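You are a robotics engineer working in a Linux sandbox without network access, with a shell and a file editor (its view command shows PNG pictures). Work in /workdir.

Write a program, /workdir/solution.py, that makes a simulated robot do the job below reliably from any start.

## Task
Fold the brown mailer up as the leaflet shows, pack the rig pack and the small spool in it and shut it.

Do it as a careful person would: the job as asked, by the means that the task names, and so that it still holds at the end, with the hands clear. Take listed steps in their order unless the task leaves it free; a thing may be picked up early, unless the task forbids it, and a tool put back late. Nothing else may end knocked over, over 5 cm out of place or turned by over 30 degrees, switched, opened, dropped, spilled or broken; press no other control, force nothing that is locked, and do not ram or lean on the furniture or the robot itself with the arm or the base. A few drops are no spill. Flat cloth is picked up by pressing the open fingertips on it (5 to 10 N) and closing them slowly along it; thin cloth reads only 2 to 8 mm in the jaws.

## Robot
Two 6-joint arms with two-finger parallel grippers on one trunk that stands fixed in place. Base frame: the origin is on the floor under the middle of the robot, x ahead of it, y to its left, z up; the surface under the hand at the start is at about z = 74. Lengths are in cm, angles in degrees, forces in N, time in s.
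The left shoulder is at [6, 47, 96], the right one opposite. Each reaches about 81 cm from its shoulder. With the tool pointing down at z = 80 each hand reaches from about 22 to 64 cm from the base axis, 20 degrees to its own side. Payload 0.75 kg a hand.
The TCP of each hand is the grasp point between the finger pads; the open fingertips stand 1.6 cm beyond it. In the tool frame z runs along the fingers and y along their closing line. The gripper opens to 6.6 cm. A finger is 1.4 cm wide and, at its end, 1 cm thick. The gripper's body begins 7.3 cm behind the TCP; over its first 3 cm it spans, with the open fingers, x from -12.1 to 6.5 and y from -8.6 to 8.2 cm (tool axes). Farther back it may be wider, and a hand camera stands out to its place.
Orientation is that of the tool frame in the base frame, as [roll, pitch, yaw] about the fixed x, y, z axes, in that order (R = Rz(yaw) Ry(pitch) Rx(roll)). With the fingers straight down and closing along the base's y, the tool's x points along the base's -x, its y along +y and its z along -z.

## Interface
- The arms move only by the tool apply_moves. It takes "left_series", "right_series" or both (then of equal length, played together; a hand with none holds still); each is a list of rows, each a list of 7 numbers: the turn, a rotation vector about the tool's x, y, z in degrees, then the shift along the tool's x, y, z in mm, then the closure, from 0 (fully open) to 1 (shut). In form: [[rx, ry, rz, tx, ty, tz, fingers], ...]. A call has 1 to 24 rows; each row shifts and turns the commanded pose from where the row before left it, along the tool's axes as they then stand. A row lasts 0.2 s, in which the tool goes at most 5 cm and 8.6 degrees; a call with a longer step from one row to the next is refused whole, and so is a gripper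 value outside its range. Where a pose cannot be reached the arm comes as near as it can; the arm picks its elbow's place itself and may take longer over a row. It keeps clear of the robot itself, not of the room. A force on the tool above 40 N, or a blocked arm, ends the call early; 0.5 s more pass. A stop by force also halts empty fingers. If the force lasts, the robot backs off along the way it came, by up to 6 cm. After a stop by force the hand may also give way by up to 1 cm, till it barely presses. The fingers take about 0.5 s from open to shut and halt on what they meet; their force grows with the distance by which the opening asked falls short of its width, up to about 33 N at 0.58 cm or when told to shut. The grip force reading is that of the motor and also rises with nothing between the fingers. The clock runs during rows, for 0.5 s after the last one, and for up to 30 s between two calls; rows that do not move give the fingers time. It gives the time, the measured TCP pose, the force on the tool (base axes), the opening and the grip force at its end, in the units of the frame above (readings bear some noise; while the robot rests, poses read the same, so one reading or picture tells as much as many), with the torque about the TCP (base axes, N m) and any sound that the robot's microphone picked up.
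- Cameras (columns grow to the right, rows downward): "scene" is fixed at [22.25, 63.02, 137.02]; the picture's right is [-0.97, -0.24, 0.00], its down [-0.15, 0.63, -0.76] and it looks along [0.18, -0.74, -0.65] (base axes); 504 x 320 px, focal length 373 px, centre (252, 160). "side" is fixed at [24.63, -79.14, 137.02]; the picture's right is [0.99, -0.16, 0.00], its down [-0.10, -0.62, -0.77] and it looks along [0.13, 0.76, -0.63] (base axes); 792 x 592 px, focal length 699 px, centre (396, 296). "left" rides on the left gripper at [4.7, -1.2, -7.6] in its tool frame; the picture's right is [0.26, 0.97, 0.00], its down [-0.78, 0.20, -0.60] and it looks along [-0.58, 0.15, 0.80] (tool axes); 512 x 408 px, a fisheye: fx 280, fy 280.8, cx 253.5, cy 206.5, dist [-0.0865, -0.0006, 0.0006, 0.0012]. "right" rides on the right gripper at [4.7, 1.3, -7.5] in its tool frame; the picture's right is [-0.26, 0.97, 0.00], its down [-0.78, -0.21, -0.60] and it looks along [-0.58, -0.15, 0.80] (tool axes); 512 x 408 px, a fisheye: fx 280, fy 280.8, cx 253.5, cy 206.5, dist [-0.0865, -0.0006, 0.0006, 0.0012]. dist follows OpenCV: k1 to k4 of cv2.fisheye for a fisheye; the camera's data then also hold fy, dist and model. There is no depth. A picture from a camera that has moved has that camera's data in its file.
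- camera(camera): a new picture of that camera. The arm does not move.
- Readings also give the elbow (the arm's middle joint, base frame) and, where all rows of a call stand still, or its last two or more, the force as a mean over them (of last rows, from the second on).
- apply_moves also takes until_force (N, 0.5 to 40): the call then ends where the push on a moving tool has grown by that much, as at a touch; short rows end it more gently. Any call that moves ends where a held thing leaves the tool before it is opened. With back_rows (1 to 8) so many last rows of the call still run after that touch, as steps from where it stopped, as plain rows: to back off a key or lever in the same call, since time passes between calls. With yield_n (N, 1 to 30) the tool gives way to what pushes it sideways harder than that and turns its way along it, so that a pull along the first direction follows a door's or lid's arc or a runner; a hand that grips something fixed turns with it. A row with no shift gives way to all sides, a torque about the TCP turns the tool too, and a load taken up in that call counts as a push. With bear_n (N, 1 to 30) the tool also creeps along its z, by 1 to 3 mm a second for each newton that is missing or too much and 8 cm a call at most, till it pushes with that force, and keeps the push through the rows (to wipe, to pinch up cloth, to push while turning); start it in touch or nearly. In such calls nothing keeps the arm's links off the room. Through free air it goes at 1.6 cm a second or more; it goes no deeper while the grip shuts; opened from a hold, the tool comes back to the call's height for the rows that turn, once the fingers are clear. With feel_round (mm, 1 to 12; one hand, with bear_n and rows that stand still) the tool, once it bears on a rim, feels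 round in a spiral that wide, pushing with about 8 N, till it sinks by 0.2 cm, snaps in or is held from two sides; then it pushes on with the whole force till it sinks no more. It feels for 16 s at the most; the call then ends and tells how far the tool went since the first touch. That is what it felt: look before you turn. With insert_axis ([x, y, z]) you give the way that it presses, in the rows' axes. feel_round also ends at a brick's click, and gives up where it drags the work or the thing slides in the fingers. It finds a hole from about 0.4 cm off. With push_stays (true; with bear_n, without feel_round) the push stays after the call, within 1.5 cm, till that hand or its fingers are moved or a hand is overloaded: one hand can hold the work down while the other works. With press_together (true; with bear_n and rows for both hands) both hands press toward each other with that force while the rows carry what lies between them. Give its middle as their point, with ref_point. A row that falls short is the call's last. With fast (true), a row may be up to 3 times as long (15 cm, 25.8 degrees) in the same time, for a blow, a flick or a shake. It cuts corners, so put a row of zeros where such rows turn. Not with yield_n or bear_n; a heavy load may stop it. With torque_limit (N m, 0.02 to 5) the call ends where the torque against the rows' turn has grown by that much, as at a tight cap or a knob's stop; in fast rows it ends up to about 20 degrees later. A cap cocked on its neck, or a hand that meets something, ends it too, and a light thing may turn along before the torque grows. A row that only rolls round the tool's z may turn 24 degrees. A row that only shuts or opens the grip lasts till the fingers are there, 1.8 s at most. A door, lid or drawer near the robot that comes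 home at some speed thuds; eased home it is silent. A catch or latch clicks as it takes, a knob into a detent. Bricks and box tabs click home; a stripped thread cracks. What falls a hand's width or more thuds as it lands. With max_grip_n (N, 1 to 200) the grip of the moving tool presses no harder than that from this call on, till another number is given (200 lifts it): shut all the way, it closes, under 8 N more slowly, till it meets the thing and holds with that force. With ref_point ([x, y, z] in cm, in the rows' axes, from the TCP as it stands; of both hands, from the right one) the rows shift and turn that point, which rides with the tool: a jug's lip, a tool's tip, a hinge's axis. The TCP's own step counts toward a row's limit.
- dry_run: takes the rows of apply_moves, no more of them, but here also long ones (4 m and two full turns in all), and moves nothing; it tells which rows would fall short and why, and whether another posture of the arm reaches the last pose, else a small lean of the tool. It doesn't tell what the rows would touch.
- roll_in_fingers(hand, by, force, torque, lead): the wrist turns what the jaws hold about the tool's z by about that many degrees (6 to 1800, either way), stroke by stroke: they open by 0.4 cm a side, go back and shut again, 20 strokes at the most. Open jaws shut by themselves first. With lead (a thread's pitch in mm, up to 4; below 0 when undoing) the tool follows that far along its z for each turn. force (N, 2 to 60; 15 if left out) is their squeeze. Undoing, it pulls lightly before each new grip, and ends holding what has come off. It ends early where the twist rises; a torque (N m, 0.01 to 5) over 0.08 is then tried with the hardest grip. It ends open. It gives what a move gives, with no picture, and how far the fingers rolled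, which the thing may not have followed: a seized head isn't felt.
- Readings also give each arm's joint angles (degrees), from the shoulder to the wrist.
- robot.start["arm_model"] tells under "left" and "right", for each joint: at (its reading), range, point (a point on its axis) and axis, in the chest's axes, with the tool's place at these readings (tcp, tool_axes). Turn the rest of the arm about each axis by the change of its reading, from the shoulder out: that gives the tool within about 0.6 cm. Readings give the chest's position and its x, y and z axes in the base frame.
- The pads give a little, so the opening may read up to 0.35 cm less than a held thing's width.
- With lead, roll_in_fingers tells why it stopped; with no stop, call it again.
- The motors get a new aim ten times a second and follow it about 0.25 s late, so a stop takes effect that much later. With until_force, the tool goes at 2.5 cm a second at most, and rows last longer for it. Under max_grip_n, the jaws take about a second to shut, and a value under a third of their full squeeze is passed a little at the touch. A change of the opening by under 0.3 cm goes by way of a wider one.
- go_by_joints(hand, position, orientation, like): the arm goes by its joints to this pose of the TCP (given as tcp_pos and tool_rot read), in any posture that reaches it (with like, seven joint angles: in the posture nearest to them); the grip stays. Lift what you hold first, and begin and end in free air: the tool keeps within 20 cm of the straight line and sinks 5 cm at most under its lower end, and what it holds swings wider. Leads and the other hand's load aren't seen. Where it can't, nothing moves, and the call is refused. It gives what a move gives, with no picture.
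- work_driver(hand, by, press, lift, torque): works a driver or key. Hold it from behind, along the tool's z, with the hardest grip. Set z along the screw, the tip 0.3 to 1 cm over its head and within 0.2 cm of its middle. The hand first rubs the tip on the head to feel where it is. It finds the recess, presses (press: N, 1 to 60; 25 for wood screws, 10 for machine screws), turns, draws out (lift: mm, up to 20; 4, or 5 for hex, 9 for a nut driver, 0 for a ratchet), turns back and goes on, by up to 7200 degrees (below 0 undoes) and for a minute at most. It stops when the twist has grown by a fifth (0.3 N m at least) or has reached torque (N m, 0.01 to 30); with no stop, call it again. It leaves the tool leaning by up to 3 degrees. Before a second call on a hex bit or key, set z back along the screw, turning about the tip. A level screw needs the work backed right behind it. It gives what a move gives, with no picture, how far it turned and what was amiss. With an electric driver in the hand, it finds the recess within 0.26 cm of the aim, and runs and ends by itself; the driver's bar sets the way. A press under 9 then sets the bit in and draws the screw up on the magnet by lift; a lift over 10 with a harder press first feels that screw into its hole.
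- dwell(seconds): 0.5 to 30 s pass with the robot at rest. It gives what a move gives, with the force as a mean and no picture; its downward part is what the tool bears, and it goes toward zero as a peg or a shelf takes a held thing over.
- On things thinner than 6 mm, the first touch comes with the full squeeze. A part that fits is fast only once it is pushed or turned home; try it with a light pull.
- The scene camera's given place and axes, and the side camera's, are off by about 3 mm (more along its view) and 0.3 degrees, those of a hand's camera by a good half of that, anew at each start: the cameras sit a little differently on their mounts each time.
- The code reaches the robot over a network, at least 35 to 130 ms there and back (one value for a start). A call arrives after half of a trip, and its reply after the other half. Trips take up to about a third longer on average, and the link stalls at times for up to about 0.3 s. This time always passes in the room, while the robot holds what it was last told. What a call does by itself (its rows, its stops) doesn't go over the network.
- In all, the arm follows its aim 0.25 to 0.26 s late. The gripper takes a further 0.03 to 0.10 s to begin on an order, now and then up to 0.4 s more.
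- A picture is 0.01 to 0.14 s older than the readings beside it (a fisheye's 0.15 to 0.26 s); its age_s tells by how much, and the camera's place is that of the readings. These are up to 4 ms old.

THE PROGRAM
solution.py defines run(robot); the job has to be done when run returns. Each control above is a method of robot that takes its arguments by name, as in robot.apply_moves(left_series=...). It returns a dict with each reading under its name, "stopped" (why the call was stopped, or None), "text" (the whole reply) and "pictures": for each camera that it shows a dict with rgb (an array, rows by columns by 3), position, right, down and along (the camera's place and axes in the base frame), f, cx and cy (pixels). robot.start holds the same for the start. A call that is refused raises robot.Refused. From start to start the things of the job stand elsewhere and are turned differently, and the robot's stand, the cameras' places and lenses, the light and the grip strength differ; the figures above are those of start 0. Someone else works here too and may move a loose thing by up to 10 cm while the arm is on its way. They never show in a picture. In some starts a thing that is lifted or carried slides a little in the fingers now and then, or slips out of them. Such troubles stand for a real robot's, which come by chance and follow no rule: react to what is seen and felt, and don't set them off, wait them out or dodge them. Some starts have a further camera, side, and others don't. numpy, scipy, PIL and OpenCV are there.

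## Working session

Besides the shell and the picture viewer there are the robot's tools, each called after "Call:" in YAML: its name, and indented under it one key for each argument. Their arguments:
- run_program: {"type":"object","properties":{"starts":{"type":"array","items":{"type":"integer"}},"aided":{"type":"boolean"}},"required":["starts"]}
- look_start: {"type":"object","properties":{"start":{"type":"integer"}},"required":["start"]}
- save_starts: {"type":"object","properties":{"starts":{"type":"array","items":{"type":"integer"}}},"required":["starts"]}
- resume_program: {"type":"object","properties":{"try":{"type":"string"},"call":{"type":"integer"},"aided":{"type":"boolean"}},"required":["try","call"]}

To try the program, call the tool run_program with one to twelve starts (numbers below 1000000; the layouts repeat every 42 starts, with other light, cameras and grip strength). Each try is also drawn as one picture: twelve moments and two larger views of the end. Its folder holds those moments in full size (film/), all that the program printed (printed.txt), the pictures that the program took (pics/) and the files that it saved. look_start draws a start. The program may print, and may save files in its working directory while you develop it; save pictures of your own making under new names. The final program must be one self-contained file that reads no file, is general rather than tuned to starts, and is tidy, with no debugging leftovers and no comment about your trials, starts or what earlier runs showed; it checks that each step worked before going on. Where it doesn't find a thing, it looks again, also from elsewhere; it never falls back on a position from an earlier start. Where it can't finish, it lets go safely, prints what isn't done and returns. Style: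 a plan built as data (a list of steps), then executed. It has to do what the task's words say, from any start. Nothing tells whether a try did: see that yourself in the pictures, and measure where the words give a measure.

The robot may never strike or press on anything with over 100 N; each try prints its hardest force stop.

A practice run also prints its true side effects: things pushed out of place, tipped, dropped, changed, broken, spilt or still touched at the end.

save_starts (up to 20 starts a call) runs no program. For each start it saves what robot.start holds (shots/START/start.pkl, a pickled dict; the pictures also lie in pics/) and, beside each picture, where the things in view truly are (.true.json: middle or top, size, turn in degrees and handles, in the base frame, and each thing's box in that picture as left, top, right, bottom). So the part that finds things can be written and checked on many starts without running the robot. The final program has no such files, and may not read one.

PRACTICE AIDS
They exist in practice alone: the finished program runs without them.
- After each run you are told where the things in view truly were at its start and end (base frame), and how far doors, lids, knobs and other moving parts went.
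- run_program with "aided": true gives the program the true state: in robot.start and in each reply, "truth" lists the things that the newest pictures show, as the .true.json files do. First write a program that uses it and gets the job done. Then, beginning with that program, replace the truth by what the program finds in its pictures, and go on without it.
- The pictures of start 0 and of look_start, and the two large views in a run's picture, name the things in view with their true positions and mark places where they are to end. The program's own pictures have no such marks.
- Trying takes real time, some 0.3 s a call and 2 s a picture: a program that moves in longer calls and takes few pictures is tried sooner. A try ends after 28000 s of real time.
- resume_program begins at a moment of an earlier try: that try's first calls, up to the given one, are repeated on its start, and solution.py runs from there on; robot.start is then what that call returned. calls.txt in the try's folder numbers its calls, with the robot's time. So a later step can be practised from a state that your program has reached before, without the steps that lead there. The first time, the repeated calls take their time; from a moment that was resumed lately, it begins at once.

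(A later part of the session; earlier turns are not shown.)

```bash
cd /workdir && cat parts/3_eyes.py
```

```text
# ---------------------------------------------------------------- seeing

COARSE = 4      # pixels to a cell of the coarse picture


def edge_samples(step=.6):
    """Points along the panels' edges: panel, place, direction, and the hinge that lies there."""
    samples = []
    for index, (name, points) in enumerate(OUTLINES.items()):
        near = [hinge for hinge, (parent, _, _) in HINGES.items() if name in (hinge, parent)]
        for a, b in zip(points, np.roll(points, -1, 0)):
            n = int(length(b - a) / step)
            for p in a + (b - a) * (np.arange(n)[:, None] + .5) / max(n, 1):
                in_notch = abs(p[0]) < 1.3 and p[1] < -10.9
                in_tab = abs(p[0]) > 20.9 and abs(p[1]) < 1.2
                hinges = [h for h in near if abs((p - HINGES[h][1]) @ HINGES[h][2]) < .01]
                if n > 1 and not in_notch and not in_tab:
                    samples.append((index, [*p, 0], [*unit(b - a), 0], PANELS.index((hinges or ['base'])[0])))
    return map(np.array, zip(*samples))


def turns_with(panel, hinge):
    return panel == hinge or panel != 'base' and turns_with(HINGES[panel][0], hinge)


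EDGE_PANEL, EDGE_POINT, EDGE_WAY, EDGE_HINGE = edge_samples()
TURNS_WITH = {hinge: np.array([turns_with(panel, hinge) for panel in PANELS]) for hinge in HINGES}


def robot_balls(arm):
    """Balls (x, y, z, radius) that cover an arm."""
    p, R = arm.pose(arm.q)
    finger = [(0, side * (arm.width / 2 + y), z, radius) for side in (-1, 1) for y, z, radius in
              ((.2, -.3, .6), (.4, -1.2, .9), (.6, -2.4, 1.3), (.9, -3.8, 1.8), (1.2, -5.6, 2.4), (1.3, -8, 2.6))]
    body = [(0, y, -10.5, 2.8) for y in (-6.5, -3.2, 0, 3.2, 6.5)] + [(0, 0, z, 4.2) for z in (-14, -18, -22)]
    balls = np.array(finger + body + [(5, 0, -10.5, 2.8), (-9.5, 0, -12.5, 3.6), (-5, 0, -14, 3)])
    _, points, _ = chain(arm.name, arm.q)
    links = np.vstack([forearm_points(arm, arm.q), np.linspace(points[1], points[2], 8)])
    return np.vstack([np.c_[balls[:, :3] @ R.T + p, balls[:, 3]], np.c_[links, np.full(len(links), 5.)]])


class Camera:
    """A camera's lens, the errors of its given place, and the table's colour as it sees it."""
    DOUBT = np.array([.4, .4, .4, .3, .3, .3])

    def __init__(self, picture, arm=None):
        self.arm, self.errors = arm, arm.errors if arm else np.zeros(6)
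        self.centre = np.array([picture['cx'], picture['cy']])
        self.focal = np.array([picture['f'], picture.get('fy', picture['f'])])
        self.bend = picture['dist'] if picture.get('model') == 'fisheye' else None
        self.table, self.table_share = None, -1
        self.height, self.width = picture['rgb'].shape[:2]
        cells = np.stack(np.meshgrid(np.arange(self.width // COARSE), np.arange(self.height // COARSE)), -1)
        self.rays = self.rays_at(cells * COARSE + (COARSE - 1) / 2).astype(np.float32)

    def radius(self, angle):
        if self.bend is None:
            return np.tan(np.minimum(angle, 1.4))
        return angle * np.polyval([*self.bend[::-1], 1], angle**2)

    def pixels(self, points):
        off = length(points[..., :2]) + 1e-9
        radius = self.radius(np.minimum(np.arctan2(off, points[..., 2]), 1.7))
        return self.centre + self.focal * points[..., :2] * (radius / off)[..., None]

    def rays_at(self, pixels):
        flat, angles = (pixels - self.centre) / self.focal, np.linspace(0, 1.4, 400)
        angle = np.interp(length(flat), self.radius(angles), angles)[..., None]
        return np.concatenate([unit(flat) * np.sin(angle), np.cos(angle)], -1)


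@dataclass
class Place:
    """Where a camera is. Its errors are reckoned as a shift and a turn about the pivot."""
    position: np.ndarray
    axes: np.ndarray
    pivot: np.ndarray

    def carried(self, R, shift):
        return Place(R @ self.position + shift, R @ self.axes, R @ self.pivot + shift)

    def off(self, offset):
        R = turn(offset[3:])
        return self.carried(R, self.pivot - R @ self.pivot + offset[:3])

    def offset_to(self, other):
        R = other.axes @ self.axes.T
        return np.r_[other.position + R @ (self.pivot - self.position) - self.pivot, turn_of(R)]


class View:
    """One picture, sorted into card, background and robot."""

    def __init__(self, picture, camera, arms):
        self.camera, self.q = camera, camera.arm and camera.arm.q
        self.given = Place(np.array(picture['position']), np.array([picture[k] for k in ('right', 'down', 'along')]).T,
                           np.array(picture['position']))
        self.place = self.reckoned(camera.errors)
        self.rgb = cv2.GaussianBlur(picture['rgb'].astype(np.float32), (0, 0), .8)
        balls = np.vstack([robot_balls(arm) for arm in arms])
        toward = balls[:, :3] - self.place.position
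        nearness = np.sqrt(np.maximum(length(toward)**2 - balls[:, 3]**2, 1))
        ahead = length(toward) > balls[:, 3] + .5
        self.hidden = (self.rays() @ (toward / nearness[:, None])[ahead].T.astype(np.float32) > 1).any(-1)
        self.coarse = cv2.resize(self.rgb, self.hidden.shape[::-1], interpolation=cv2.INTER_AREA)
        self.note_table()
        self.brown, self.light = self.tones(self.rgb)
        brown, light = self.tones(self.coarse)
        self.evidence = np.where(brown > .07, 1, -(light > -.55).astype(np.float32)) * ~self.hidden

    def reckoned(self, errors):
        """The camera's place, if these are the errors of its arm or mount."""
        arm = self.camera.arm
        if not arm:
            return replace(self.given.off(errors), pivot=np.array([36, 14, TABLE]))
        (p0, R0), (p1, R1) = arm.pose(self.q, np.zeros(12)), arm.pose(self.q, errors)
        R = R1 @ R0.T
        return replace(self.given.carried(R, p1 - R @ p0 + R1 @ errors[9:]), pivot=p1)

    def rays(self):
        return self.camera.rays @ self.place.axes.T.astype(np.float32)

    def landing(self, rays, z=TABLE):
        return self.place.position + rays * ((z - self.place.position[2]) / np.minimum(rays[..., 2:], -1e-3))

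    def pixels(self, points):
        return self.camera.pixels((points - self.place.position) @ self.place.axes)

    def coarse_at(self, image, points, outside=0):
        cells = (self.pixels(points) - (COARSE - 1) / 2) / COARSE
        return ndimage.map_coordinates(image, [cells[..., 1], cells[..., 0]], order=1, cval=outside)

    def note_table(self):
        x, y, _ = np.moveaxis(self.landing(self.rays()), -1, 0)
        colours = self.coarse[(abs(x - 42) < 17) & (abs(y - 8) < 32) & ~self.hidden]
        if len(colours) < 50:
            colours = self.coarse.reshape(-1, 3)
        colours = colours[colours.sum(1) >= .5 * np.percentile(colours.sum(1), 70)]
        warmth = (colours[:, 0] - colours[:, 2]) / (colours.sum(1) + 1)
        table = colours[abs(warmth - np.percentile(warmth, 15)) < .03]
        if len(table) > self.camera.table_share:
            self.camera.table, self.camera.table_share = np.median(table, 0), len(table)

    def tones(self, rgb):
        """Brownness and log brightness, both 0 on the table."""
        rgb = rgb / self.camera.table
        total = rgb.sum(-1)
        return (rgb[..., 0] - rgb[..., 2]) / (total + .15), np.log(total / 3 + .03)

    def edges(self, box, reach):
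        """Look for the mailer's visible edges within reach of where they should be."""
        R, shift = box.frames
        folded = np.array([name == 'base' or abs(box[name]) > 25 for name in PANELS])[EDGE_HINGE]
        panel, flat, flat_way = EDGE_PANEL[folded], EDGE_POINT[folded], EDGE_WAY[folded]
        place = lambda vectors: np.einsum('nij,nj->ni', R[panel], vectors)
        way, eye = place(flat_way), self.place.position
        out = unit(np.cross(way, place(flat) + shift[panel] - eye))
        out *= np.sign((out * np.cross(way, R[panel, :, 2])).sum(1))[:, None]
        flat = flat + EZ * CARD / 2 * np.sign((out * R[panel, :, 2]).sum(1))[:, None]
        points = place(flat) + shift[panel]

        eye_flat = np.einsum('pi,pij->pj', eye - shift, R)[:, None]
        covered, backed = False, False
        for off in (-.15, .3):
            seen = (points + off * out - shift[:, None]) @ R
            part = eye_flat[..., 2] / (eye_flat[..., 2] - seen[..., 2] + 1e-9)
            hit = (part > 0) & (beyond(eye_flat + part[..., None] * (seen - eye_flat)) < .05)
            hit[panel, np.arange(len(panel))] = False
            covered, backed = covered | (hit & (part < 1) & (abs(seen[..., 2]) > .2)).any(0), hit.any(0)
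        clear = self.coarse_at(self.hidden.astype(np.float32), points, 1) < .3
        keep = clear & ~covered & (length(np.cross(way, unit(points - eye))) > .25)
        panel, flat, points, way, out, backed = (a[keep] for a in (panel, flat, points, way, out, backed))

        pixel = self.pixels(points)
        along, across = ((self.pixels(points + .05 * v) - pixel) / .05 for v in (way, out))
        across -= unit(along) * (across * unit(along)).sum(1)[:, None]
        scale = length(across)
        span = np.maximum(reach, 2.5 / scale)
        steps = np.arange(-23, 24) * np.maximum(span / 20, .5 / scale)[:, None]
        spots = pixel[:, None] + steps[..., None] * across[:, None] + np.array([-.2, 0, .2])[:, None, None, None] * along[:, None]
        brown, light = (ndimage.map_coordinates(image, [spots[..., 1], spots[..., 0]], order=1, cval=none).mean(0)
                        for image, none in ((self.brown, 0), (self.light, -3)))
        steps, inner, outer = steps[:, 3:-3], np.s_[:, :-6], np.s_[:, 6:]
        rim = (brown[inner] - brown[outer]) / .06 * (light[outer] > -.6) * (brown[outer] < .09)
        fold = np.minimum(abs(light[inner] - light[outer]) / .1, 4) * (np.minimum(brown[inner], brown[outer]) > .04)
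        strength = np.where(backed[:, None], fold, rim) * (abs(steps) <= span[:, None])
        best = (strength * (1 - .4 * (steps / span[:, None])**2)).argmax(1)[:, None]
        peak = np.take_along_axis(strength, best, 1)
        weight = np.maximum(strength - .6 * peak, 0) * (abs(np.arange(41) - best) <= 5) + 1e-9
        miss = (weight * steps).sum(1) / weight.sum(1)
        dark = (light[:, 17:30].min(1) < -.6) & (brown[:, 17:30].min(1) < .03)
        normal = unit(np.cross(way, points + miss[:, None] * out - eye)) @ self.place.axes
        spread = np.hypot(.6 / scale, np.where(backed, .12, .05))
        return Edges(panel, flat, normal, spread, miss, peak[:, 0] > 1, backed, dark)


@dataclass
class Edges:
    panel: np.ndarray
    flat: np.ndarray        # the sample's place in the flat blank
    normal: np.ndarray      # of the plane through the camera in which the edge was found
    spread: np.ndarray
    miss: np.ndarray
    found: np.ndarray
    backed: np.ndarray      # there is card behind it
    dark: np.ndarray        # too dark to tell

    def tally(self):
        """Points for the edges that are where they should be, and the count of those that are and aren't."""
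        right = self.found & (abs(self.miss) < 2.2 * self.spread)
        wrong = ~right & ~self.dark
        rim = ~self.backed
        return np.array([np.where(rim, right - 1. * wrong, .6 * right - .3 * wrong).sum(),
                         (right & rim).sum(), (wrong & rim).sum()])


@dataclass
class Fit:
    box: Box
    places: list
    spread: np.ndarray
    score: float
    right: int
    wrong: int

    @property
    def good(self):
        return self.right > 25 and self.right > 1.5 * self.wrong


POSE = ['x', 'y', 'yaw']


def changed(box, names, change):
    change = dict(zip(names, change))
    return Box(box.pose + [change.pop(name, 0) for name in POSE],
               {**box.angles, **{name: box[name] + by for name, by in change.items()}})


def slopes(box, names, panel, points):
    """How points of the mailer move with each of the named quantities."""
    out, local = [], (points - box.origin) @ box.R
    for name in names:
        if name in HINGES:
            parent, at, (dx, dy) = HINGES[name]
            axis = np.radians(box.panel(parent)[0] @ [dy, -dx, 0])
            out.append(np.cross(axis, points - box.on(parent, *at)) * TURNS_WITH[name][panel, None])
        else:
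            near = changed(box, [name], [.01])
            out.append((local @ near.R.T + near.origin - points) / .01)
    return np.reshape(out, (len(names), len(points), 3))


def fit(box, views, doubt, view_doubts, reaches):
    """Bring the mailer's edges onto those in the views. The doubts tell what may change, and how far."""
    names, places = list(doubt), [view.place for view in views]
    prior = 1 / np.concatenate([list(doubt.values()), *view_doubts])**2
    x, now = np.zeros(len(prior)), box
    blocks = [slice(len(names) + 6 * i, len(names) + 6 * i + 6) for i in range(len(views))]
    for reach in reaches:
        found = [view.edges(now, reach) for view in views]
        for _ in range(3):
            information, pull, (R, shift) = np.diag(prior), -prior * x, now.frames
            for view, edges, block in zip(views, found, blocks):
                points = np.einsum('nij,nj->ni', R[edges.panel], edges.flat) + shift[edges.panel]
                normal = edges.normal @ view.place.axes.T
                miss = (normal * (points - view.place.position)).sum(1)
                J = np.zeros((len(miss), len(x)))
                J[:, :len(names)] = (slopes(now, names, edges.panel, points) * normal).sum(-1).T
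                J[:, block] = -np.c_[normal, np.radians(np.cross(points - view.place.pivot, normal))]
                spread = np.maximum(edges.spread, reach / 7)
                weight = .3 * edges.found / spread**2 / (1 + (miss / spread / 1.8)**2)
                information, pull = information + J.T * weight @ J, pull - J.T @ (weight * miss)
            x += np.linalg.solve(information, pull)
            now = changed(box, names, x)
            for view, place, block in zip(views, places, blocks):
                view.place = place.off(x[block])
    tally = sum(view.edges(now, .45).tally() for view in views)
    result = Fit(now, [view.place for view in views], np.linalg.inv(information), tally[0] - prior @ x**2 / 2, *tally[1:])
    for view, place in zip(views, places):
        view.place = place
    return result


def search(box, views, span, swing, count=3):
    """The poses near the given one at which the mailer best covers brown and only brown."""
    flat = Box((0, 0, 0), box.angles)
    R, shift = flat.frames
    inward = np.cross(EZ, EDGE_WAY)
    inside, around = ((np.einsum('nij,nj->ni', R[EDGE_PANEL], EDGE_POINT + off * inward) + shift[EDGE_PANEL])[::5]
                      for off in (1, -2))
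    around = around[(around[:, 2] < TABLE + .5) & (np.array([flat.distance(p[None]) for p in around]) > 1.5)]
    points, sign = np.vstack([inside, around]), np.r_[np.ones(len(inside)), -np.ones(len(around))]
    points = points - TABLE * EZ
    reach, layers = span + 29, np.arange(int(points[:, 2].max()) + 2)
    steps = np.arange(-reach, reach + 1)
    grid = np.stack(np.meshgrid(box.pose[0] + steps, box.pose[1] + steps, TABLE + layers, indexing='ij'), -1)
    evidence = np.lib.stride_tricks.sliding_window_view(sum(view.coarse_at(view.evidence, grid) for view in views),
                                                        (2 * span + 1,) * 2, (0, 1))
    yaws = box.pose[2] + np.arange(-swing, swing + .1, 4)
    cells = [np.rint(points @ turn(EZ * yaw).T + [29, 29, 0]).astype(int) for yaw in yaws]
    scores = np.array([np.tensordot(sign, evidence[tuple(cell.T)], 1) for cell in cells])
    peaks = np.argwhere(scores == ndimage.maximum_filter(scores, 7))
    best = sorted(peaks, key=lambda i: -scores[tuple(i)])[:count]
    return [box.moved([box.pose[0] + x - span, box.pose[1] + y - span, yaws[yaw]]) for yaw, x, y in best]


class Eyes:
    """The cameras, their calibration on the flat blank, and the looks at the mailer."""

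    def __init__(self, rig):
        self.rig, self.shots = rig, []
        self.cameras = {name: Camera(picture, rig.arms.get(name)) for name, picture in rig.robot.start['pictures'].items()}
        self.fixed = [name for name in self.cameras if name not in rig.arms]

    def view(self, name, picture=None):
        return View(picture or self.rig.picture(name), self.cameras[name], self.rig.arms.values())

    def forget(self):
        self.shots.clear()
        for camera in self.cameras.values():
            camera.errors[:] = 0

    @staticmethod
    def settle(views):
        for view in views:
            view.place = view.reckoned(view.camera.errors)

    @staticmethod
    def find_blank(views):
        doubts = [[1.5, 1.5, 1, 4, 4, 4] if view.camera.arm else [.5, .5, .5, .3, .3, .3] for view in views]
        fits = [fit(box, views, dict(x=3, y=3, yaw=6), doubts, (3, 2, 1.2, .7, .4))
                for box in search(Box((38, 15, -90)), views, 21, 180)]
        return max(fits, key=lambda found: found.score)

    def sight(self, view, blank):
        """Note where the flat blank says that this view's camera is."""
        fits, reckoned = [], view.place
        for seen in [blank] + (search(blank, [view], 6, 12, 1) if view.camera.arm else []):
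            R = blank.R @ seen.R.T
            view.place = reckoned.carried(R, blank.origin - R @ seen.origin)
            doubt = [3, 3, 3, 8, 8, 8] if view.camera.arm else [2, 2, .5, .4, .4, 2]
            fits.append(fit(blank, [view], {}, [doubt], (2.5, 1.8, 1.2, .7, .4, .3)))
        best = max(fits, key=lambda found: found.score)
        view.place = best.places[0] if best.good else reckoned
        if best.good:
            self.shots.append((view, best.places[0].carried(blank.R.T, -blank.R.T @ blank.origin), best.spread))
        return best.good

    def calibrate(self, blank, cameras):
        """Fit the cameras' and arms' errors to the sightings; with several cameras also the blank's pose."""
        errors = [camera.errors for camera in cameras]
        doubt = np.concatenate([[3, 3, 5] if len(cameras) > 1 else [1e-3] * 3] + [(c.arm or c).DOUBT for c in cameras])
        ends = np.cumsum([3] + [len(e) for e in errors])
        shots = [(view, seen, cameras.index(view.camera), np.linalg.inv(np.linalg.cholesky(
            spread + np.diag([.1] * 3 + [.3] * 3 if view.camera.arm else [.03] * 6)**2)))
            for view, seen, spread in self.shots if view.camera in cameras]

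        def misses(x):
            box, parts = Box(blank.pose + x[:3]), np.split(x, ends)[1:]
            return np.concatenate([weight @ view.reckoned(parts[i]).offset_to(seen.carried(box.R, box.origin))
                                   for view, seen, i, weight in shots] + [x / doubt])
        x = least_squares(misses, np.concatenate([NOTHING] + errors), loss='soft_l1', f_scale=2, x_scale=doubt, ftol=1e-4).x
        for own, part in zip(errors, np.split(x, ends)[1:]):
            own[:] = part
        return Box(blank.pose + x[:3])

    @staticmethod
    def best_of(states, views, doubt):
        """The state that fits best. The first one is the expected one and gets a head start."""
        doubts = [[.2, .2, .2, .5, .5, .5] if view.camera.arm else [.15] * 6 for view in views]
        first = fit(states[0], views, doubt, doubts, (1.6, 1, .6, .4))
        first.score += 4
        others = [fit(state.moved(first.box.pose if first.good else state.pose), views, doubt, doubts, (1, .6, .4))
                  for state in states[1:]]
        return max([first] + others, key=lambda found: found.score)


class Table:
    """What stands on the table: the boards, which are low, and the leaflet, which leans away."""
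    CORNER, CELL, CELLS = np.array([10., -50]), .5, (160, 220)

    def __init__(self, views, blank):
        cells = np.moveaxis(np.indices(self.CELLS), 0, -1) * self.CELL + self.CORNER
        points = np.dstack([cells, np.full(self.CELLS, TABLE)])
        bare, wood = np.zeros(self.CELLS), np.zeros(self.CELLS)
        for view in views:
            eye = view.place.position
            past_stand = eye[0] + (cells[..., 0] - eye[0]) * (eye[2] - 84) / (eye[2] - TABLE) > 19
            steep = -unit(points - eye)[..., 2]
            weight = (view.coarse_at(view.hidden.astype(np.float32), points, 1) < .1) * past_stand * steep**2 * (steep > .3)
            pixels = view.pixels(points).astype(np.float32)
            brown, light = (cv2.remap(image, pixels, None, cv2.INTER_LINEAR) for image in (view.brown, view.light))
            plain = (abs(brown) < .035) & (abs(light + .08) < .37)
            bare += weight * np.where(plain, 1.5, -1. * (light > -.45))
            wood += weight * np.where(brown > .07, 1, -1. * (light > -.45))
        under = beyond(((points.reshape(-1, 3) - blank.origin) @ blank.R)[None]).min(0).reshape(self.CELLS) < 1.2
        free = self.opened(~self.opened(~(bare > 0) & ~under, 1.5), 2.5)
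        boards = np.zeros(self.CELLS, np.uint8)
        labels, count = ndimage.label(self.opened((wood > 0) & ~under, 1))
        for piece in (labels == i + 1 for i in range(count)):
            hull = cv2.fillConvexPoly(np.zeros_like(boards), cv2.convexHull(cv2.findNonZero(piece.astype(np.uint8))), 1)
            if piece.sum() > 60 and cells[piece][:, 0].mean() < 65 and free[abs(self.away(hull) - 2.5) < 1].mean() > .3:
                boards |= hull
        ahead = cells - blank.pose[:2]
        leaflet = ~free & (self.away(boards) > 1) & (ahead[..., 0] > np.maximum(12, .8 * abs(ahead[..., 1])))
        self.to_board, self.to_leaflet = self.away(boards), self.away(self.opened(leaflet, 5))
        self.to_edge = self.away(~free & (self.to_board > 2))

    def away(self, mask):
        return ndimage.distance_transform_edt(mask == 0) * self.CELL if mask.any() else np.full(self.CELLS, 99.)

    def opened(self, mask, width):
        return self.away(self.away(~mask) > width / 2) <= width / 2

    def at(self, grid, points):
        i, j = np.clip(np.rint((points[..., :2] - self.CORNER) / self.CELL).astype(int), 0, np.array(self.CELLS) - 1).T
        return grid[i, j].T

    def room(self, points, boards=2.7):
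        """The least distance from the points to the leaflet and to what lies on the boards."""
        height = points[:, 2] - TABLE
        return min((self.at(self.to_leaflet, points) + .25 * height - .5).min(),
                   np.maximum(self.at(self.to_board, points) - .5, height - boards).min())

    def room_to_lie(self, rim):
        """The same for the mailer, whose base also has to stay on the table."""
        return min(self.room(rim), off_stand(rim), self.at(self.to_edge, rim[:16]).min())
```

```bash
cd /workdir && cat parts/4_moves.py parts/7_plan.py
```

```text
# ---------------------------------------------------------------- getting there

@dataclass
class Grip:
    """A hold on the mailer, with the hand's pose for any state of it."""
    name: str
    pose: callable
    gap: float = 2.8
    back: float = 7


class Hands:
    """Keeps track of the mailer, picks the variant of a move that leaves most room, and gets there."""

    def __init__(self, robot):
        self.rig = Rig(robot)
        self.eyes = Eyes(self.rig)
        self.left, self.right = self.rig.arms['left'], self.rig.arms['right']
        self.go, self.wait = self.rig.go, self.rig.wait
        self.box, self.table, self.grips = Box((38, 15, -90)), None, {}

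    def other(self, arm):
        return self.right if arm is self.left else self.left

    def obstacle(self, arm):
        return cKDTree(hand_points(*arm.pose(arm.want), arm.gap)[::2]), cKDTree(forearm_points(arm, arm.want))

    def room(self, arm, q, gap, box, obstacle, touch=-1, but=()):
        """The least distance from the arm to anything, and to what."""
        p, R = arm.pose(q)
        hand, whole, forearm = hand_points(p, R, gap, touch), hand_points(p, R, gap), forearm_points(arm, q)
        as_read = hand_points(*arm.pose(q, np.zeros(12)), gap) if off_stand(whole) < 4 else whole
        apart = min(tree.query(points, distance_upper_bound=14)[0].min() - 1.5 - 3.5 * (i + j)
                    for i, tree in enumerate(obstacle) for j, points in enumerate((hand[::2], forearm)))
        return min((box.distance(hand, but), 'the mailer'), (apart, 'the other arm'),
                   ((hand if touch > 2 else whole)[:, 2].min() - TABLE, 'the table'),
                   (min(off_stand(whole), off_stand(as_read)), 'the stand'),
                   (self.table.room(hand if 'boards' in but else whole) if self.table else 9, 'the things around'))

    @staticmethod
    def postures(arm, ways, flip):
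        out = [None]
        for way in ways:
            q = arm.posture(way.p, way.R, out[-1])
            if q is None:
                return None
            out.append(flipped(q + arm.errors[:6]) - arm.errors[:6] if flip and len(out) == 1 else q)
        return np.array(out[1:])

    def choose(self, arm, plan, keys, but=(), enough=1.5):
        """The room that the best variant leaves, what limits it, its key, and its first way and posture."""
        obstacle, variants, best = self.obstacle(self.other(arm)), [], (-99, 'the joints', None, None, None)
        for key in keys:
            ways = list(arm.filled(sum(plan(*key), [])))
            for Q in (self.postures(arm, ways, flip) for flip in (False, True)):
                if Q is not None and leeway(Q) > 0:
                    variants.append((min(leeway(Q) / 5, enough), abs(Q[0] - arm.want)[3:].sum() / 2000, key, ways, Q))
        for bound, detour, key, ways, Q in sorted(variants, key=lambda variant: variant[1] - variant[0]):
            least = bound, 'the joints'
            for way, q in zip(ways, Q):
                if least[0] - detour <= best[0]:
                    break
                least = min(least, self.room(arm, q, way.gap, way.box or self.box, obstacle, way.touch, but))
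            if least[0] - detour > best[0]:
                best = least[0] - detour, least[1], key, ways[0], Q[0]
        return best

    def approach(self, arm, plan, keys, but=(), enough=1.5):
        room, limit, key, way, q = self.choose(arm, plan, keys, but, enough)
        if room < -.4:
            raise Stuck(f'the {arm.name} arm has no room for {limit}')
        self.travel(arm, q, way.gap)
        return key

    def begin(self, arm, plan, keys, but=(), enough=1.5):
        """Go to the start of a move and look again. Gives its key and its parts, planned from that look."""
        keys = list(keys)
        self.let_go(arm)
        for _ in range(3):
            before, key = self.box, self.approach(arm, plan, keys, but, enough)
            self.look()
            if self.box.apart(before) < 2:
                return key, plan(*key)
        raise Stuck('the mailer does not stay in its place')

    def travel(self, arm, q, gap=None):
        """Go to a posture, over the mailer as high as need be."""
        gap = arm.gap if gap is None else gap
        obstacle, routes = self.obstacle(self.other(arm)), []
        room = lambda posture, opening: self.room(arm, posture, opening, self.box, obstacle)[0]
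        ends = (arm.want, room(arm.want, arm.gap)), (q, room(q, gap))
        wanted = lambda posture: min(2, *(there - .3 + abs(posture - end).max() / 10 for end, there in ends))
        for rise in (0, 4, 9, 15, 22, 30):
            stops = [arm.want, arm.higher(arm.want, rise), arm.higher(q, rise), q]
            legs = [np.linspace(a, b, int(max(abs(b - a) * [2, 2, 2, 1, 1, 1]) / 7) + 2)[1:]
                    for a, b in zip(stops, stops[1:])]
            routes.append((min(room(posture, opening) - wanted(posture)
                               for leg, opening in zip(legs, (arm.gap, max(gap, arm.gap), gap)) for posture in leg), legs))
            if routes[-1][0] >= 0:
                break
        slack, legs = max(routes, key=lambda route: route[0])
        if slack < -1.5:
            raise Stuck(f'the {arm.name} arm finds no free way')
        if (np.vstack(legs)[:, 4] * np.sign(arm.want[4])).min() < 15:
            for leg in legs:
                self.hop(arm, leg[-1])
            legs = [], [q], [q]
        rows = [(posture, opening, NOTHING) for leg, opening in zip(legs, (arm.gap, gap, gap)) for posture in leg]
        self.rig.play({arm: rows}, free=True)

    def hop(self, arm, q, splits=2):
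        if abs(q - arm.want).max() < .1:
            return
        try:
            self.rig.jump(arm, q)
        except self.rig.robot.Refused:
            if not splits:
                raise Stuck(f'the {arm.name} arm cannot change its posture') from None
            self.hop(arm, (arm.want + q) / 2, splits - 1)
            self.hop(arm, q, splits - 1)

    def park(self, arm):
        self.let_go(arm)
        q = arm.posture(np.array([41, -MIRROR[arm.name] * 40, 102.]), frame(-EZ, EY))
        if abs(q - arm.want).max() > 1:
            self.travel(arm, q)

    def holds(self, name):
        return any(grip.name == name and .05 < arm.width < 1.6 for arm, grip in self.grips.items())

    def lead(self, arm, *states, push=None):
        """Take the held mailer through these states."""
        self.go(arm, *[Way(*self.grips[arm].pose(state), push=NOTHING) for state in self.box.toward(*states)],
                *[Way(push=-push * EZ, rows=2)] if push else [])
        self.box = states[-1]

    def present(self, arm, plan, keys, but, states):
        """The other hand brings the mailer to the first of the states in which this one has room for a move."""
        holder, best = self.other(arm), (-99, self.box)
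        box, want = self.box, holder.want
        for state in states:
            q = holder.posture(*self.grips[holder].pose(state), want)
            room = -99 if q is None else min(leeway(q) / 5, self.table.room_to_lie(state.rim()) - .3)
            if room > best[0]:
                self.box, holder.want = state, q
                best = max(best, (min(room, self.choose(arm, plan, keys, but, .8)[0]), state), key=lambda pair: pair[0])
                self.box, holder.want = box, want
            if best[0] > .6:
                break
        state = best[1]
        if box.apart(state) + abs(state['lift'] - box['lift']) > 1:
            self.park(arm)
            self.lead(holder, box.folded(lift=max(state['lift'], box['lift'])), state)

    def let_go(self, arm):
        """Set down and release what the hand holds, and draw it back."""
        if arm not in self.grips:
            return
        grip = self.grips[arm]
        if self.holds(grip.name) and abs(self.box['tip']) > 2:
            self.lead(arm, self.box.folded(lift=0, tip=0, rock=0))
        del self.grips[arm]
        self.box = self.box.folded(lift=0, tip=0, rock=0)
        p, R = arm.pose(arm.want)
        self.go(arm, Way(push=NOTHING, rows=2), Way(gap=grip.gap, rows=3), Way(p - grip.back * R[:, 2]), sliding=True)

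    def back_off(self, arm):
        """After a move that failed: open a hand that isn't holding the mailer, and draw it back."""
        if arm in self.grips:
            self.rig.jump(arm, arm.want)
            return self.let_go(arm)
        self.rig.jump(arm, arm.higher(arm.q, .4))
        p, R = arm.pose(arm.want)
        if self.box.distance(hand_points(p, R, arm.width)) < 2:
            gap = min(arm.width + 1.2, OPEN) if arm.width > .15 else 0
            self.go(arm, Way(gap=gap, rows=3), sliding=True)
            self.rig.jump(arm, arm.higher(arm.want, 7))

    def cameras_near(self):
        arms = [arm for arm in (self.left, self.right) if length(arm.pose(arm.q)[0] - self.box.at(0, 4, 4)) < 36]
        return self.eyes.fixed + [arm.name for arm in arms]

    def look(self, *others, **ranges):
        """Fit the mailer to new pictures. It may also be in one of the other states,
        and a hinge may stand anywhere within its range."""
        box = self.box
        doubt = {'x': 1, 'y': 1, 'yaw': 3, **{name: 3 for name in HINGES if box[name]}, **dict.fromkeys(ranges, 8)}
        states = [box, *others] + [box.folded(**{name: angle}) for name, (low, high) in ranges.items()
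                                   for angle in np.arange(low, high + 1, 14) if abs(angle - box[name]) > 7]
        self.box = self.observe(states, doubt)

    def observe(self, states, doubt):
        views = [self.eyes.view(name) for name in self.cameras_near()]
        found = self.eyes.best_of(states, views, doubt)
        if not found.good:
            raise Stuck('the mailer is not where it should be')
        return found.box

    def station(self, ideal, *states):
        """The pose nearest to the ideal one at which the mailer, in these states, is clear of everything."""
        rims = np.vstack([state.moved(NOTHING).rim() for state in states])
        shifts = np.array(list(product(np.arange(-8, 8.1), np.arange(-8, 12.1), np.arange(-20, 21, 4))))
        costs, best = length(shifts * [1, .8, .2]), (np.inf, None)
        for cost, pose in sorted(zip(costs, shifts + ideal), key=lambda pair: pair[0]):
            if cost > best[0]:
                break
            room = self.table.room_to_lie(rims @ turn(EZ * pose[2]).T + [*pose[:2], 0])
            best = min(best, (cost + 6 * max(1.5 - room, 0), pose), key=lambda pair: pair[0])
        return best[1]

# ---------------------------------------------------------------- the plan

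@dataclass
class Step:
    """What to do, how to tell that it is done, and how often to try."""
    act: callable
    done: callable
    args: tuple = ()
    tries: int = 2


@dataclass
class Stage:
    """Steps that are begun again from the first when one of them fails. The last one is the stage's aim."""
    name: str
    steps: list
    rounds: int = 3


def past(name, angle):
    return lambda job: (job.box[name] - angle) * np.sign(angle) >= 0


def either(*tests):
    return lambda job: any(test(job) for test in tests)


def holding(name):
    return lambda job: job.holds(name)


def near(station, within):
    return lambda job: job.is_at(station, within)


def seated(side):
    return lambda job: side in job.seated


PLAN = [
    Stage('finding the blank', [Step(Job.survey, lambda job: job.table is not None, tries=4)], 1),
    Stage('raising an ear as a handle', [
        Step(Job.drag, near(FOLDING, 6), tries=6),
        Step(Job.ratchet, past('back_earL', 36), ('back_earL', 7.6), 6)]),
    Stage('folding the front wall up', [
        Step(Job.carry, near(FOLDING, 3)),
        Step(Job.ratchet, past('front', 26), ('front', 3), 7),
        Step(Job.crease_front, past('front', 78))], 4),
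    Stage('folding the back wall up', [
        Step(Job.carry, near(FOLDING, 3)),
        Step(Job.raise_back, past('back', 55))]),
    Stage('closing the left side', [
        Step(Job.hold_back, holding('back')),
        Step(Job.recline, past('lid', -25)),
        Step(Job.fold_ear, past('back_earL', 72), ('back_earL',)),
        Step(Job.fold_ear, past('front_earL', 72), ('front_earL',)),
        Step(Job.right_front, past('front', 84)),
        Step(Job.close_left, past('outerL', 82), tries=1),
        Step(Job.seat, seated('L'), ('L',))]),
    Stage('closing the right side', [
        Step(Job.tip_up, holding('wall')),
        Step(Job.fold_ear, past('back_earR', 72), ('back_earR',)),
        Step(Job.fold_ear, past('front_earR', 72), ('front_earR',)),
        Step(Job.close_right, past('outerR', 82), tries=1),
        Step(Job.seat, seated('R'), ('R',))]),
    *[Stage('packing the ' + item.name, [Step(Job.pack, lambda job, name=item.name: name in job.packed, (item,))], 4)
      for item in (PACK, SPOOL)],
    Stage('folding the left wing and the tuck flap', [
        Step(Job.hold_lid, holding('lid')),
        Step(Job.fold_wing, past('wingL', 84), ('L', 156)),
        Step(Job.fold_tuck, past('tuck', 45))]),
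    Stage('folding the right wing', [
        Step(Job.hold_tuck, holding('tuck')),
        Step(Job.fold_wing, past('wingR', 85), ('R', 176))]),
    Stage('shutting the lid', [
        Step(Job.tuck_in, past('lid', 62), tries=1),
        Step(Job.press_lid, past('lid', 85))]),
]


def recover(job, why):
    print(f'Trying again: {why}.')
    for arm in (job.left, job.right):
        try:
            job.back_off(arm)
        except (Stuck, job.rig.robot.Refused):
            job.grips.pop(arm, None)
    try:
        job.look()
    except Stuck:
        pass


def take(job, step):
    """Try a step till it is done."""
    for job.attempt in range(step.tries):
        if step.done(job):
            break
        held = bool(job.grips)
        try:
            step.act(job, *step.args)
        except (Stuck, job.rig.robot.Refused) as why:
            recover(job, why)
            if held:
                return False
    return step.done(job)


def complete(job, stage):
    for _ in range(stage.rounds):
        if stage.steps[-1].done(job) or all(take(job, step) for step in stage.steps):
            return True
    return False


def run(robot):
    job = Job(robot)
    for index, stage in enumerate(PLAN):
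        if not complete(job, stage):
            print('Not done: ' + ', '.join(later.name for later in PLAN[index:]) + '.')
            break
    for arm in (job.left, job.right):
        job.park(arm)
```

```bash
cd /workdir && sed -n 1,270p parts/5_job.py
```

```text
# ---------------------------------------------------------------- the moves, as ways

SPINS = range(0, 360, 30)


def straddle_ways(box, name, along, spin, lean, top, tilt, press=19, width=None):
    """Raise a flat panel a little: one finger presses beside its hinge, the other
    squeezes its edge, and the hand tips over about the first one."""
    hinge, azimuth, size = ((along, -5.15), 90, 5.8) if name == 'front' else ((-8.5, along), 0, 4.8)
    reach = size * cosd(box[name]) + CARD / 2 * sind(box[name])
    inset = np.clip(6.15 - reach, .45, .5 + max(box[name], 0) / 25)
    span, tight = min(OPEN, reach + inset + .9), reach + inset - .3
    inward, foot = box.R @ heading(azimuth), box.at(*hinge, 0)

    def at(angle, apart, force, gap, up=0, rows=1):
        across = inward * cosd(angle) - EZ * sind(angle)
        if angle >= 0:
            p = foot + (inset + .85) * inward + CARD * EZ - (apart / 2 + .85) * across
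        else:
            p = foot + inset * inward + max(CARD, (apart + .85) * sind(-angle)) * EZ - apart / 2 * across
        return Way(p + (up + .67 * abs(sind(lean))) * EZ, box.tool(azimuth, angle, azimuth + spin, lean), gap,
                   -force * EZ, rows)
    width, gap = width or tight, tight - 1.1
    last = width - .012 * top
    return ([at(tilt - .5, span, 0, span, 1.5 + size * sind(box[name])), at(tilt - .5, span, 0, span, .6),
             at(tilt, span, press, span, rows=3)], [at(tilt, tight, press, gap, rows=2)],
            [at(angle, width - .012 * angle, press, gap) for angle in np.arange(1, top + 1, 5.)],
            [at(top, last, 0, gap, .3, 2), at(top - 5, last, 0, OPEN, 1), at(0, OPEN, 0, OPEN, 1.5), at(0, OPEN, 0, OPEN, 6)])


def pinch_ways(box, first, name, at, depth, azimuth, sign, slack):
    """Fork a panel, some way in from its edge, and shut on it so that it turns to the first state."""
    p, R = first.pinch(name, at, azimuth, sign)
    edge, up, shut = at + depth * heading(azimuth)[:2], first.panel(name)[0][:, 2], []
    for state in [box] + box.toward(first):
        gap = depth * abs(np.tan(np.radians(first[name] - state[name])))
        shut.append(Way(p + state.on(name, *edge) - first.on(name, *edge) + up * gap / 2, R, gap + CARD, box=state))
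    p, gap = shut[0].p, min(shut[0].gap + 2 * slack, OPEN)
    return ([Way(p - (depth + 2) * R[:, 2], R, gap), Way(p, touch=1)],
            [replace(shut[0], rows=2)] + shut[1:] + [Way(gap=0, rows=2)])


def push_ways(box, name, point, top, rest, axes):
    """The shut fingertips push a panel over to the angle top and let it come back."""
    def at(angle, off=0):
        state, R = box.folded(**{name: angle}), axes(angle)
        p = touching(state, name, point, R, off)
        return Way(np.r_[p[:2], max(p[2], TABLE + lowest(R) + .3)], R, 0, box=state)
    first, last = at(box[name], 1.2), at(rest, 1)
    return ([replace(first, p=first.p - 6 * first.R[:, 2]), first] + [at(a) for a in np.linspace(box[name], top, 14)],
            [at(a) for a in np.linspace(top, rest + 8, 6)] + [last, replace(last, p=last.p - 6 * last.R[:, 2])])


def front_ways(box, along, spin, aside, top, rest):
    """The shut fingertips push the front wall over from behind its upper edge, hard near the end."""
    def at(angle, off=0):
        state, tilt = box.folded(front=angle), np.interp(angle, (40, 80), (4, 10))
        R, depth = turn(-aside * box.R[:, 1]) @ box.tool(270, tilt, spin), np.interp(angle, (25, 45), (1, 1.4))
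        p = behind(state.on('front', along, -10.95, -CARD / 2), box.R[:, 1], EZ, max(angle, 77 - tilt), depth, R, 0, off)
        push = unit(state.panel('front')[0][:, 2] - EZ) * np.interp(angle, (132, 150), (0, 20))
        return Way(np.r_[p[:2], max(p[2], TABLE + lowest(R) + .1)], R, 0, push, box=state)
    sweep = lambda a, b, step: [at(angle) for angle in np.linspace(a, b, int(abs(b - a) / step) + 2)]
    first, last = at(box['front'], 1.3), at(rest, 1)
    return ([replace(first, p=first.p + 5 * EZ), first] + sweep(box['front'], top, 8),
            sweep(top, rest + 4, 10) + [last, replace(last, p=last.p + 6 * EZ)])


def recline_ways(box, azimuth, spin, top):
    """The shut fingertips bend the lid back by the end of the tuck flap."""
    def at(angle, off=0):
        state, R = box.folded(lid=angle), box.tool(azimuth, 20, spin)
        edge = state.on('tuck', -2, 26.2, CARD / 2)
        return Way(behind(edge, box.R[:, 1], EZ, 180 - box['back'] - angle, 2.6, R, 0, off), R, 0, box=state)
    first, last = at(box['lid'], 2), at(.45 * top, 1.5)
    return ([replace(first, p=first.p + 4 * EZ), first] + [at(a) for a in np.linspace(box['lid'], top, 9)],
            [at(a) for a in np.linspace(top, top / 2, 4)] + [last, replace(last, p=last.p + 4 * EZ)])


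def astride(box, side, along, spin, lean, thickness=1., height=1.):
    """The hand's pose with a finger on either side of a side wall."""
    return box.at(SIDE[side] * (8.98 - thickness / 2), along, height), box.tool(0, 0, spin, lean)


def side_angles(side, outer=0, top=0, inner=0):
    return {'outer' + side: outer, 'top' + side: top, 'inner' + side: inner}


def side_ways(side, along, spin, lean, raised, level, under):
    """One finger scoops the side flap up and rolls it over; the other stays outside the wall.
    The mailer goes from raised to level meanwhile; the finger comes in below the angle under."""
    sign = SIDE[side]
    outer, top, inner = (raised[name] for name in side_angles(side))
    keys = np.array([[under, top, inner, 42, 0], [25, top + 3, inner + 3, 36, 0], [50, top + 8, inner + 8, 20, 0],
                     [85, top + 18, inner + 18, 12, 2.5], [90, 45, 45, 12, 5.6], [90, 55, 55, 9, 5.2], [90, 68, 67, 3, 4]])
    if outer > 30:
        keys[:6] = np.linspace([outer - 10, top, inner, 12, 5.6], keys[5], 6)
    states, ways = [raised] * 5 + raised.toward(level, count=8) + [level] * 12, []
    for t, box in zip(np.arange(25) / 4, states):
        *angles, tilt, gap = (np.interp(t, range(7), column) for column in keys.T)
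        state, tilt = box.folded(**side_angles(side, *angles)), tilt + box['tip']
        R = box.tool(90 - 90 * sign, tilt, spin, lean * np.clip(t - 1.4, 0, 1))
        edge = state.on('inner' + side, sign * 20.95, along, -CARD / 2)
        p = behind(edge, -sign * box.R[:, 0], box.R[:, 2], max(sum(angles), 80 - tilt), 1.7, R, gap + 1e-6)
        ways.append(Way(np.r_[p[:2], max(p[2], TABLE + .9)], R, gap, step=9, box=state))
    outside = replace(ways[0], p=ways[0].p + 3.5 * sign * raised.R[:, 0], step=3)
    return ([replace(outside, p=outside.p + 5 * EZ), outside, ways[0]], ways[1:17],
            ways[17:] + [Way(*astride(level, side, along, spin, lean, 3.8), 3.8, rows=3, box=ways[-1].box)])


def shut_ways(box, along, spin):
    """One finger brings the lid down while the other curls the tuck flap in behind the front wall."""
    keys = np.array([[box['lid'], box['tuck'], 0, 3.34], [15, 80, 0, 3.34], [30, 95, 0, 3.34], [44, 112, 10, 3.34],
                     [55, 120, 19, 3.34], [68, 116, 20, 2.6], [78, 102, 9, 1.4]])
    ahead, ways = -box.R[:, 1], []
    for t in np.arange(25) / 4:
        lid, tuck, tilt, depth = (np.interp(t, range(7), column) for column in keys.T)
        give = np.r_[ahead[:2], 0] * .022 * max(tuck - 70, 0)
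        state, R = box.moved(box.pose - give).folded(lid=lid, tuck=tuck), box.tool(270, tilt, spin)
        across, normal = R[:, 1] * np.sign(R[:, 1] @ ahead), state.panel('lid')[0][:, 2]
        touch = state.on('tuck', along, 20.96 + depth, -CARD / 2)
        span = touch - state.on('lid', along, 21.1, -CARD / 2)
        gap = min(OPEN, max(span @ across, span @ normal / (across @ normal)) + np.interp(lid, (0, 35), (1.2, 0)))
        ways.append(Way(touch - gap / 2 * across, R, gap, box=state))
    return [[replace(ways[0], p=ways[0].p + 5 * EZ)] + ways + [Way(ways[-1].p + 6 * EZ, box=ways[-1].box)]]


# ---------------------------------------------------------------- the steps

# Where the mailer is best worked on.
FOLDING, BOXING, TIPPED, CLOSING = (36, 19, -82), (35, 17, -106), (32, 13, -90), (31, 11, -90)
# The opening, the downward push and the inward tilts with which a side wall's tab is worked into its slot.
ROCKING = [(0, 5, (8, 0, 8)), (.65, 3, (4, -2, 5)), (0, 12, (-5, 11)), (.85, 3, (4, -1, 4)), (0, 18, (-2, 14, 0, 14)),
           (.5, 8, (-4, 8, -4, 8))]
SIGHTS = [((9, -4, 16), 0, 15, 180), ((8, -4, 9), 0, 40, 180), ((5, -6, 14), 50, 30, 150),
          ((12, -2, 11), -40, 30, 210), ((10, -5, 12), 20, 25, 230), ((12, -3, 15), 0, 35, 130)]


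THICK = 1.7


@dataclass
class Item:
    name: str
    width: float
    round: bool
    slot: float     # its place along the mailer


PACK, SPOOL = Item('rig pack', 5., False, -3.5), Item('small spool', 5.4, True, 3.4)


class Job(Hands):
    def __init__(self, robot):
        super().__init__(robot)
        self.attempt, self.seated, self.packed = 0, set(), set()

    def overview(self, x=35, y=8):
        self.park(self.right)
        self.travel(self.left, self.left.posture(np.array([x, y, 100.]), frame(-EZ, EY)), OPEN)
        return [self.eyes.view(name) for name in self.eyes.fixed + ['left']]

    def survey(self):
        """Find the blank, learn the arms' and cameras' errors from it, and map the table."""
        eyes = self.eyes
        eyes.forget()
        views = (self.overview(30, 8 + 10 * (self.attempt - 1)) if self.attempt else
                 [eyes.view(name, picture) for name, picture in self.rig.robot.start['pictures'].items()])
        found = eyes.find_blank(views)
        if not found.good:
            raise Stuck('the blank is not to be seen')
        self.box = found.box
        for view in views:
            eyes.sight(view, self.box)
        for arm in (self.right, self.left):
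            self.park(self.other(arm))
            for sight in SIGHTS:
                self.travel(arm, self.sighting(arm, *sight), OPEN)
                views.append(eyes.view(arm.name))
                if eyes.sight(views[-1], self.box):
                    eyes.calibrate(self.box, [eyes.cameras[arm.name]])
            if sum(view.camera.arm is arm for view, _, _ in eyes.shots) < 5:
                raise Stuck(f'the {arm.name} camera does not agree with the others')
        self.box = blank = eyes.calibrate(self.box, list(eyes.cameras.values()))
        views += self.overview()
        eyes.settle(views)
        if eyes.find_blank(views[-1 - len(eyes.fixed):]).box.apart(blank) > 1.5:
            raise Stuck('the blank was moved')
        self.table = Table(views, blank)

    def sighting(self, arm, place, azimuth, tilt, spin):
        """A posture that looks at the blank from the arm's own side, as near as the arm gets."""
        sign, facing = MIRROR[arm.name], Box([*self.box.pose[:2], -90])
        p = facing.at(sign * place[0], *place[1:])
        R = facing.tool(90 - sign * (90 + azimuth), tilt, spin)
        for back in range(0, 40, 2):
            q = arm.posture(p + back * unit((SHOULDER[arm.name] - p) * [.3, 1, 0]) + [max(30 - p[0], 0), 0, 0], R)
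            if q is not None and leeway(q) > 8:
                return q
        raise Stuck('the blank is out of reach')

    def is_at(self, ideal, within):
        return self.box.apart(self.box.moved(self.station(ideal, self.box))) < within

    def drag(self):
        """Two pressing fingertips take the flat blank along, about two thirds as far as they go."""
        there = self.station(FOLDING, self.box)

        def part():
            off = there - self.box.pose
            return self.box.moved(self.box.pose + off * min(1, 10 / length(off[:2]), 20 / max(abs(off[2]), 1)))

        def plan(x, spin):
            box, goal = self.box, part()
            p, R = box.at(x, 0, CARD), box.tool(0, 0, spin)
            end = p + (goal.at(x, 0, CARD) - p) / .68
            return [[Way(p + 7 * EZ, R, OPEN), Way(p + .8 * EZ), Way(p, push=-10 * EZ, rows=2),
                     Way(end, turn(EZ * (goal.pose[2] - box.pose[2]) / .6) @ R, step=1.5),
                     Way(end + .5 * EZ, push=NOTHING), Way(end + 9 * EZ)]]
        _, (ways,) = self.begin(self.left, plan, product((-1, -5, 3), (0, 180)))
        self.go(self.left, *ways)
        self.box = part()
        self.look()

    def ratchet(self, name, along):
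        """One stroke that bends a flat panel further up; it springs back by more than half."""
        arm, angle = self.left, self.box[name]
        force, top = 11, 41 if name != 'front' else 31 if angle < 7 else 36
        plan = lambda spin, lean, *felt: straddle_ways(self.box, name, along, spin, lean, top, -2.5, *felt)
        key, (down, _, _, _) = self.begin(arm, plan, product((0, 180), (0, 15) if name != 'front' else (0,)), [name])
        self.go(arm, *down)
        press = self.rig.bear(arm, 18)
        self.go(arm, *plan(*key, press)[1], squeeze=force)
        _, _, lift, leave = plan(*key, press, arm.width)
        self.box = self.box.folded(**{name: angle + 10})
        self.go(arm, *lift, squeeze=force, sliding=True)
        self.go(arm, *leave, squeeze=force, sliding=True)
        self.look(**{name: (0, 56)})

    def pinch(self, arm, name, at, keys, route, first=0, slack=.9, but=(), push=None):
        """Pinch a panel and lead the mailer along a route. A key tells the azimuth from which the hand
        comes and how far from there the edge is; first is the panel's turn as the fingers shut."""
        def plan(azimuth, depth, sign):
            start = self.box.folded(**{name: self.box[name] + first})
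            states = [start] + start.toward(*route(start))
            return (*pinch_ways(self.box, start, name, np.array(at), depth, azimuth, sign, slack),
                    [Way(*state.pinch(name, at, azimuth, sign), box=state) for state in states[::3] + states[-1:]])
        (azimuth, _, sign), (fork, shut, lead) = self.begin(
            arm, plan, [(*key, sign) for key in keys for sign in (1, -1)], [name, *but])
        self.go(arm, *fork, free=True)
        self.grips[arm] = Grip(name, partial(Box.pinch, name=name, at=at, azimuth=azimuth, sign=sign), back=7 if push else 5)
        self.go(arm, *shut)
        if not self.holds(name):
            raise Stuck(f'the {arm.name} hand missed the {name}')
        self.box = lead[0].box
        if push:
            self.lead(arm, *route(self.box), push=push)
            self.look()

    def carry(self):
        """Slide the blank to its place by the raised ear."""
        there = self.station(FOLDING, self.box)

        def route(box):
            up = box.folded(back_earL=88)
            return [up, up.moved(there), up.moved(there).folded(back_earL=52)]
        self.pinch(self.left, 'back_earL', (-11.1, 7.7), [(180, 2.2), (200, 2.3), (160, 2.3)], route, 15)
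        self.lead(self.left, *route(self.box))
        self.let_go(self.left)
        self.box = self.box.folded(back_earL=46)
        self.look(back_earL=(18, 60))
```

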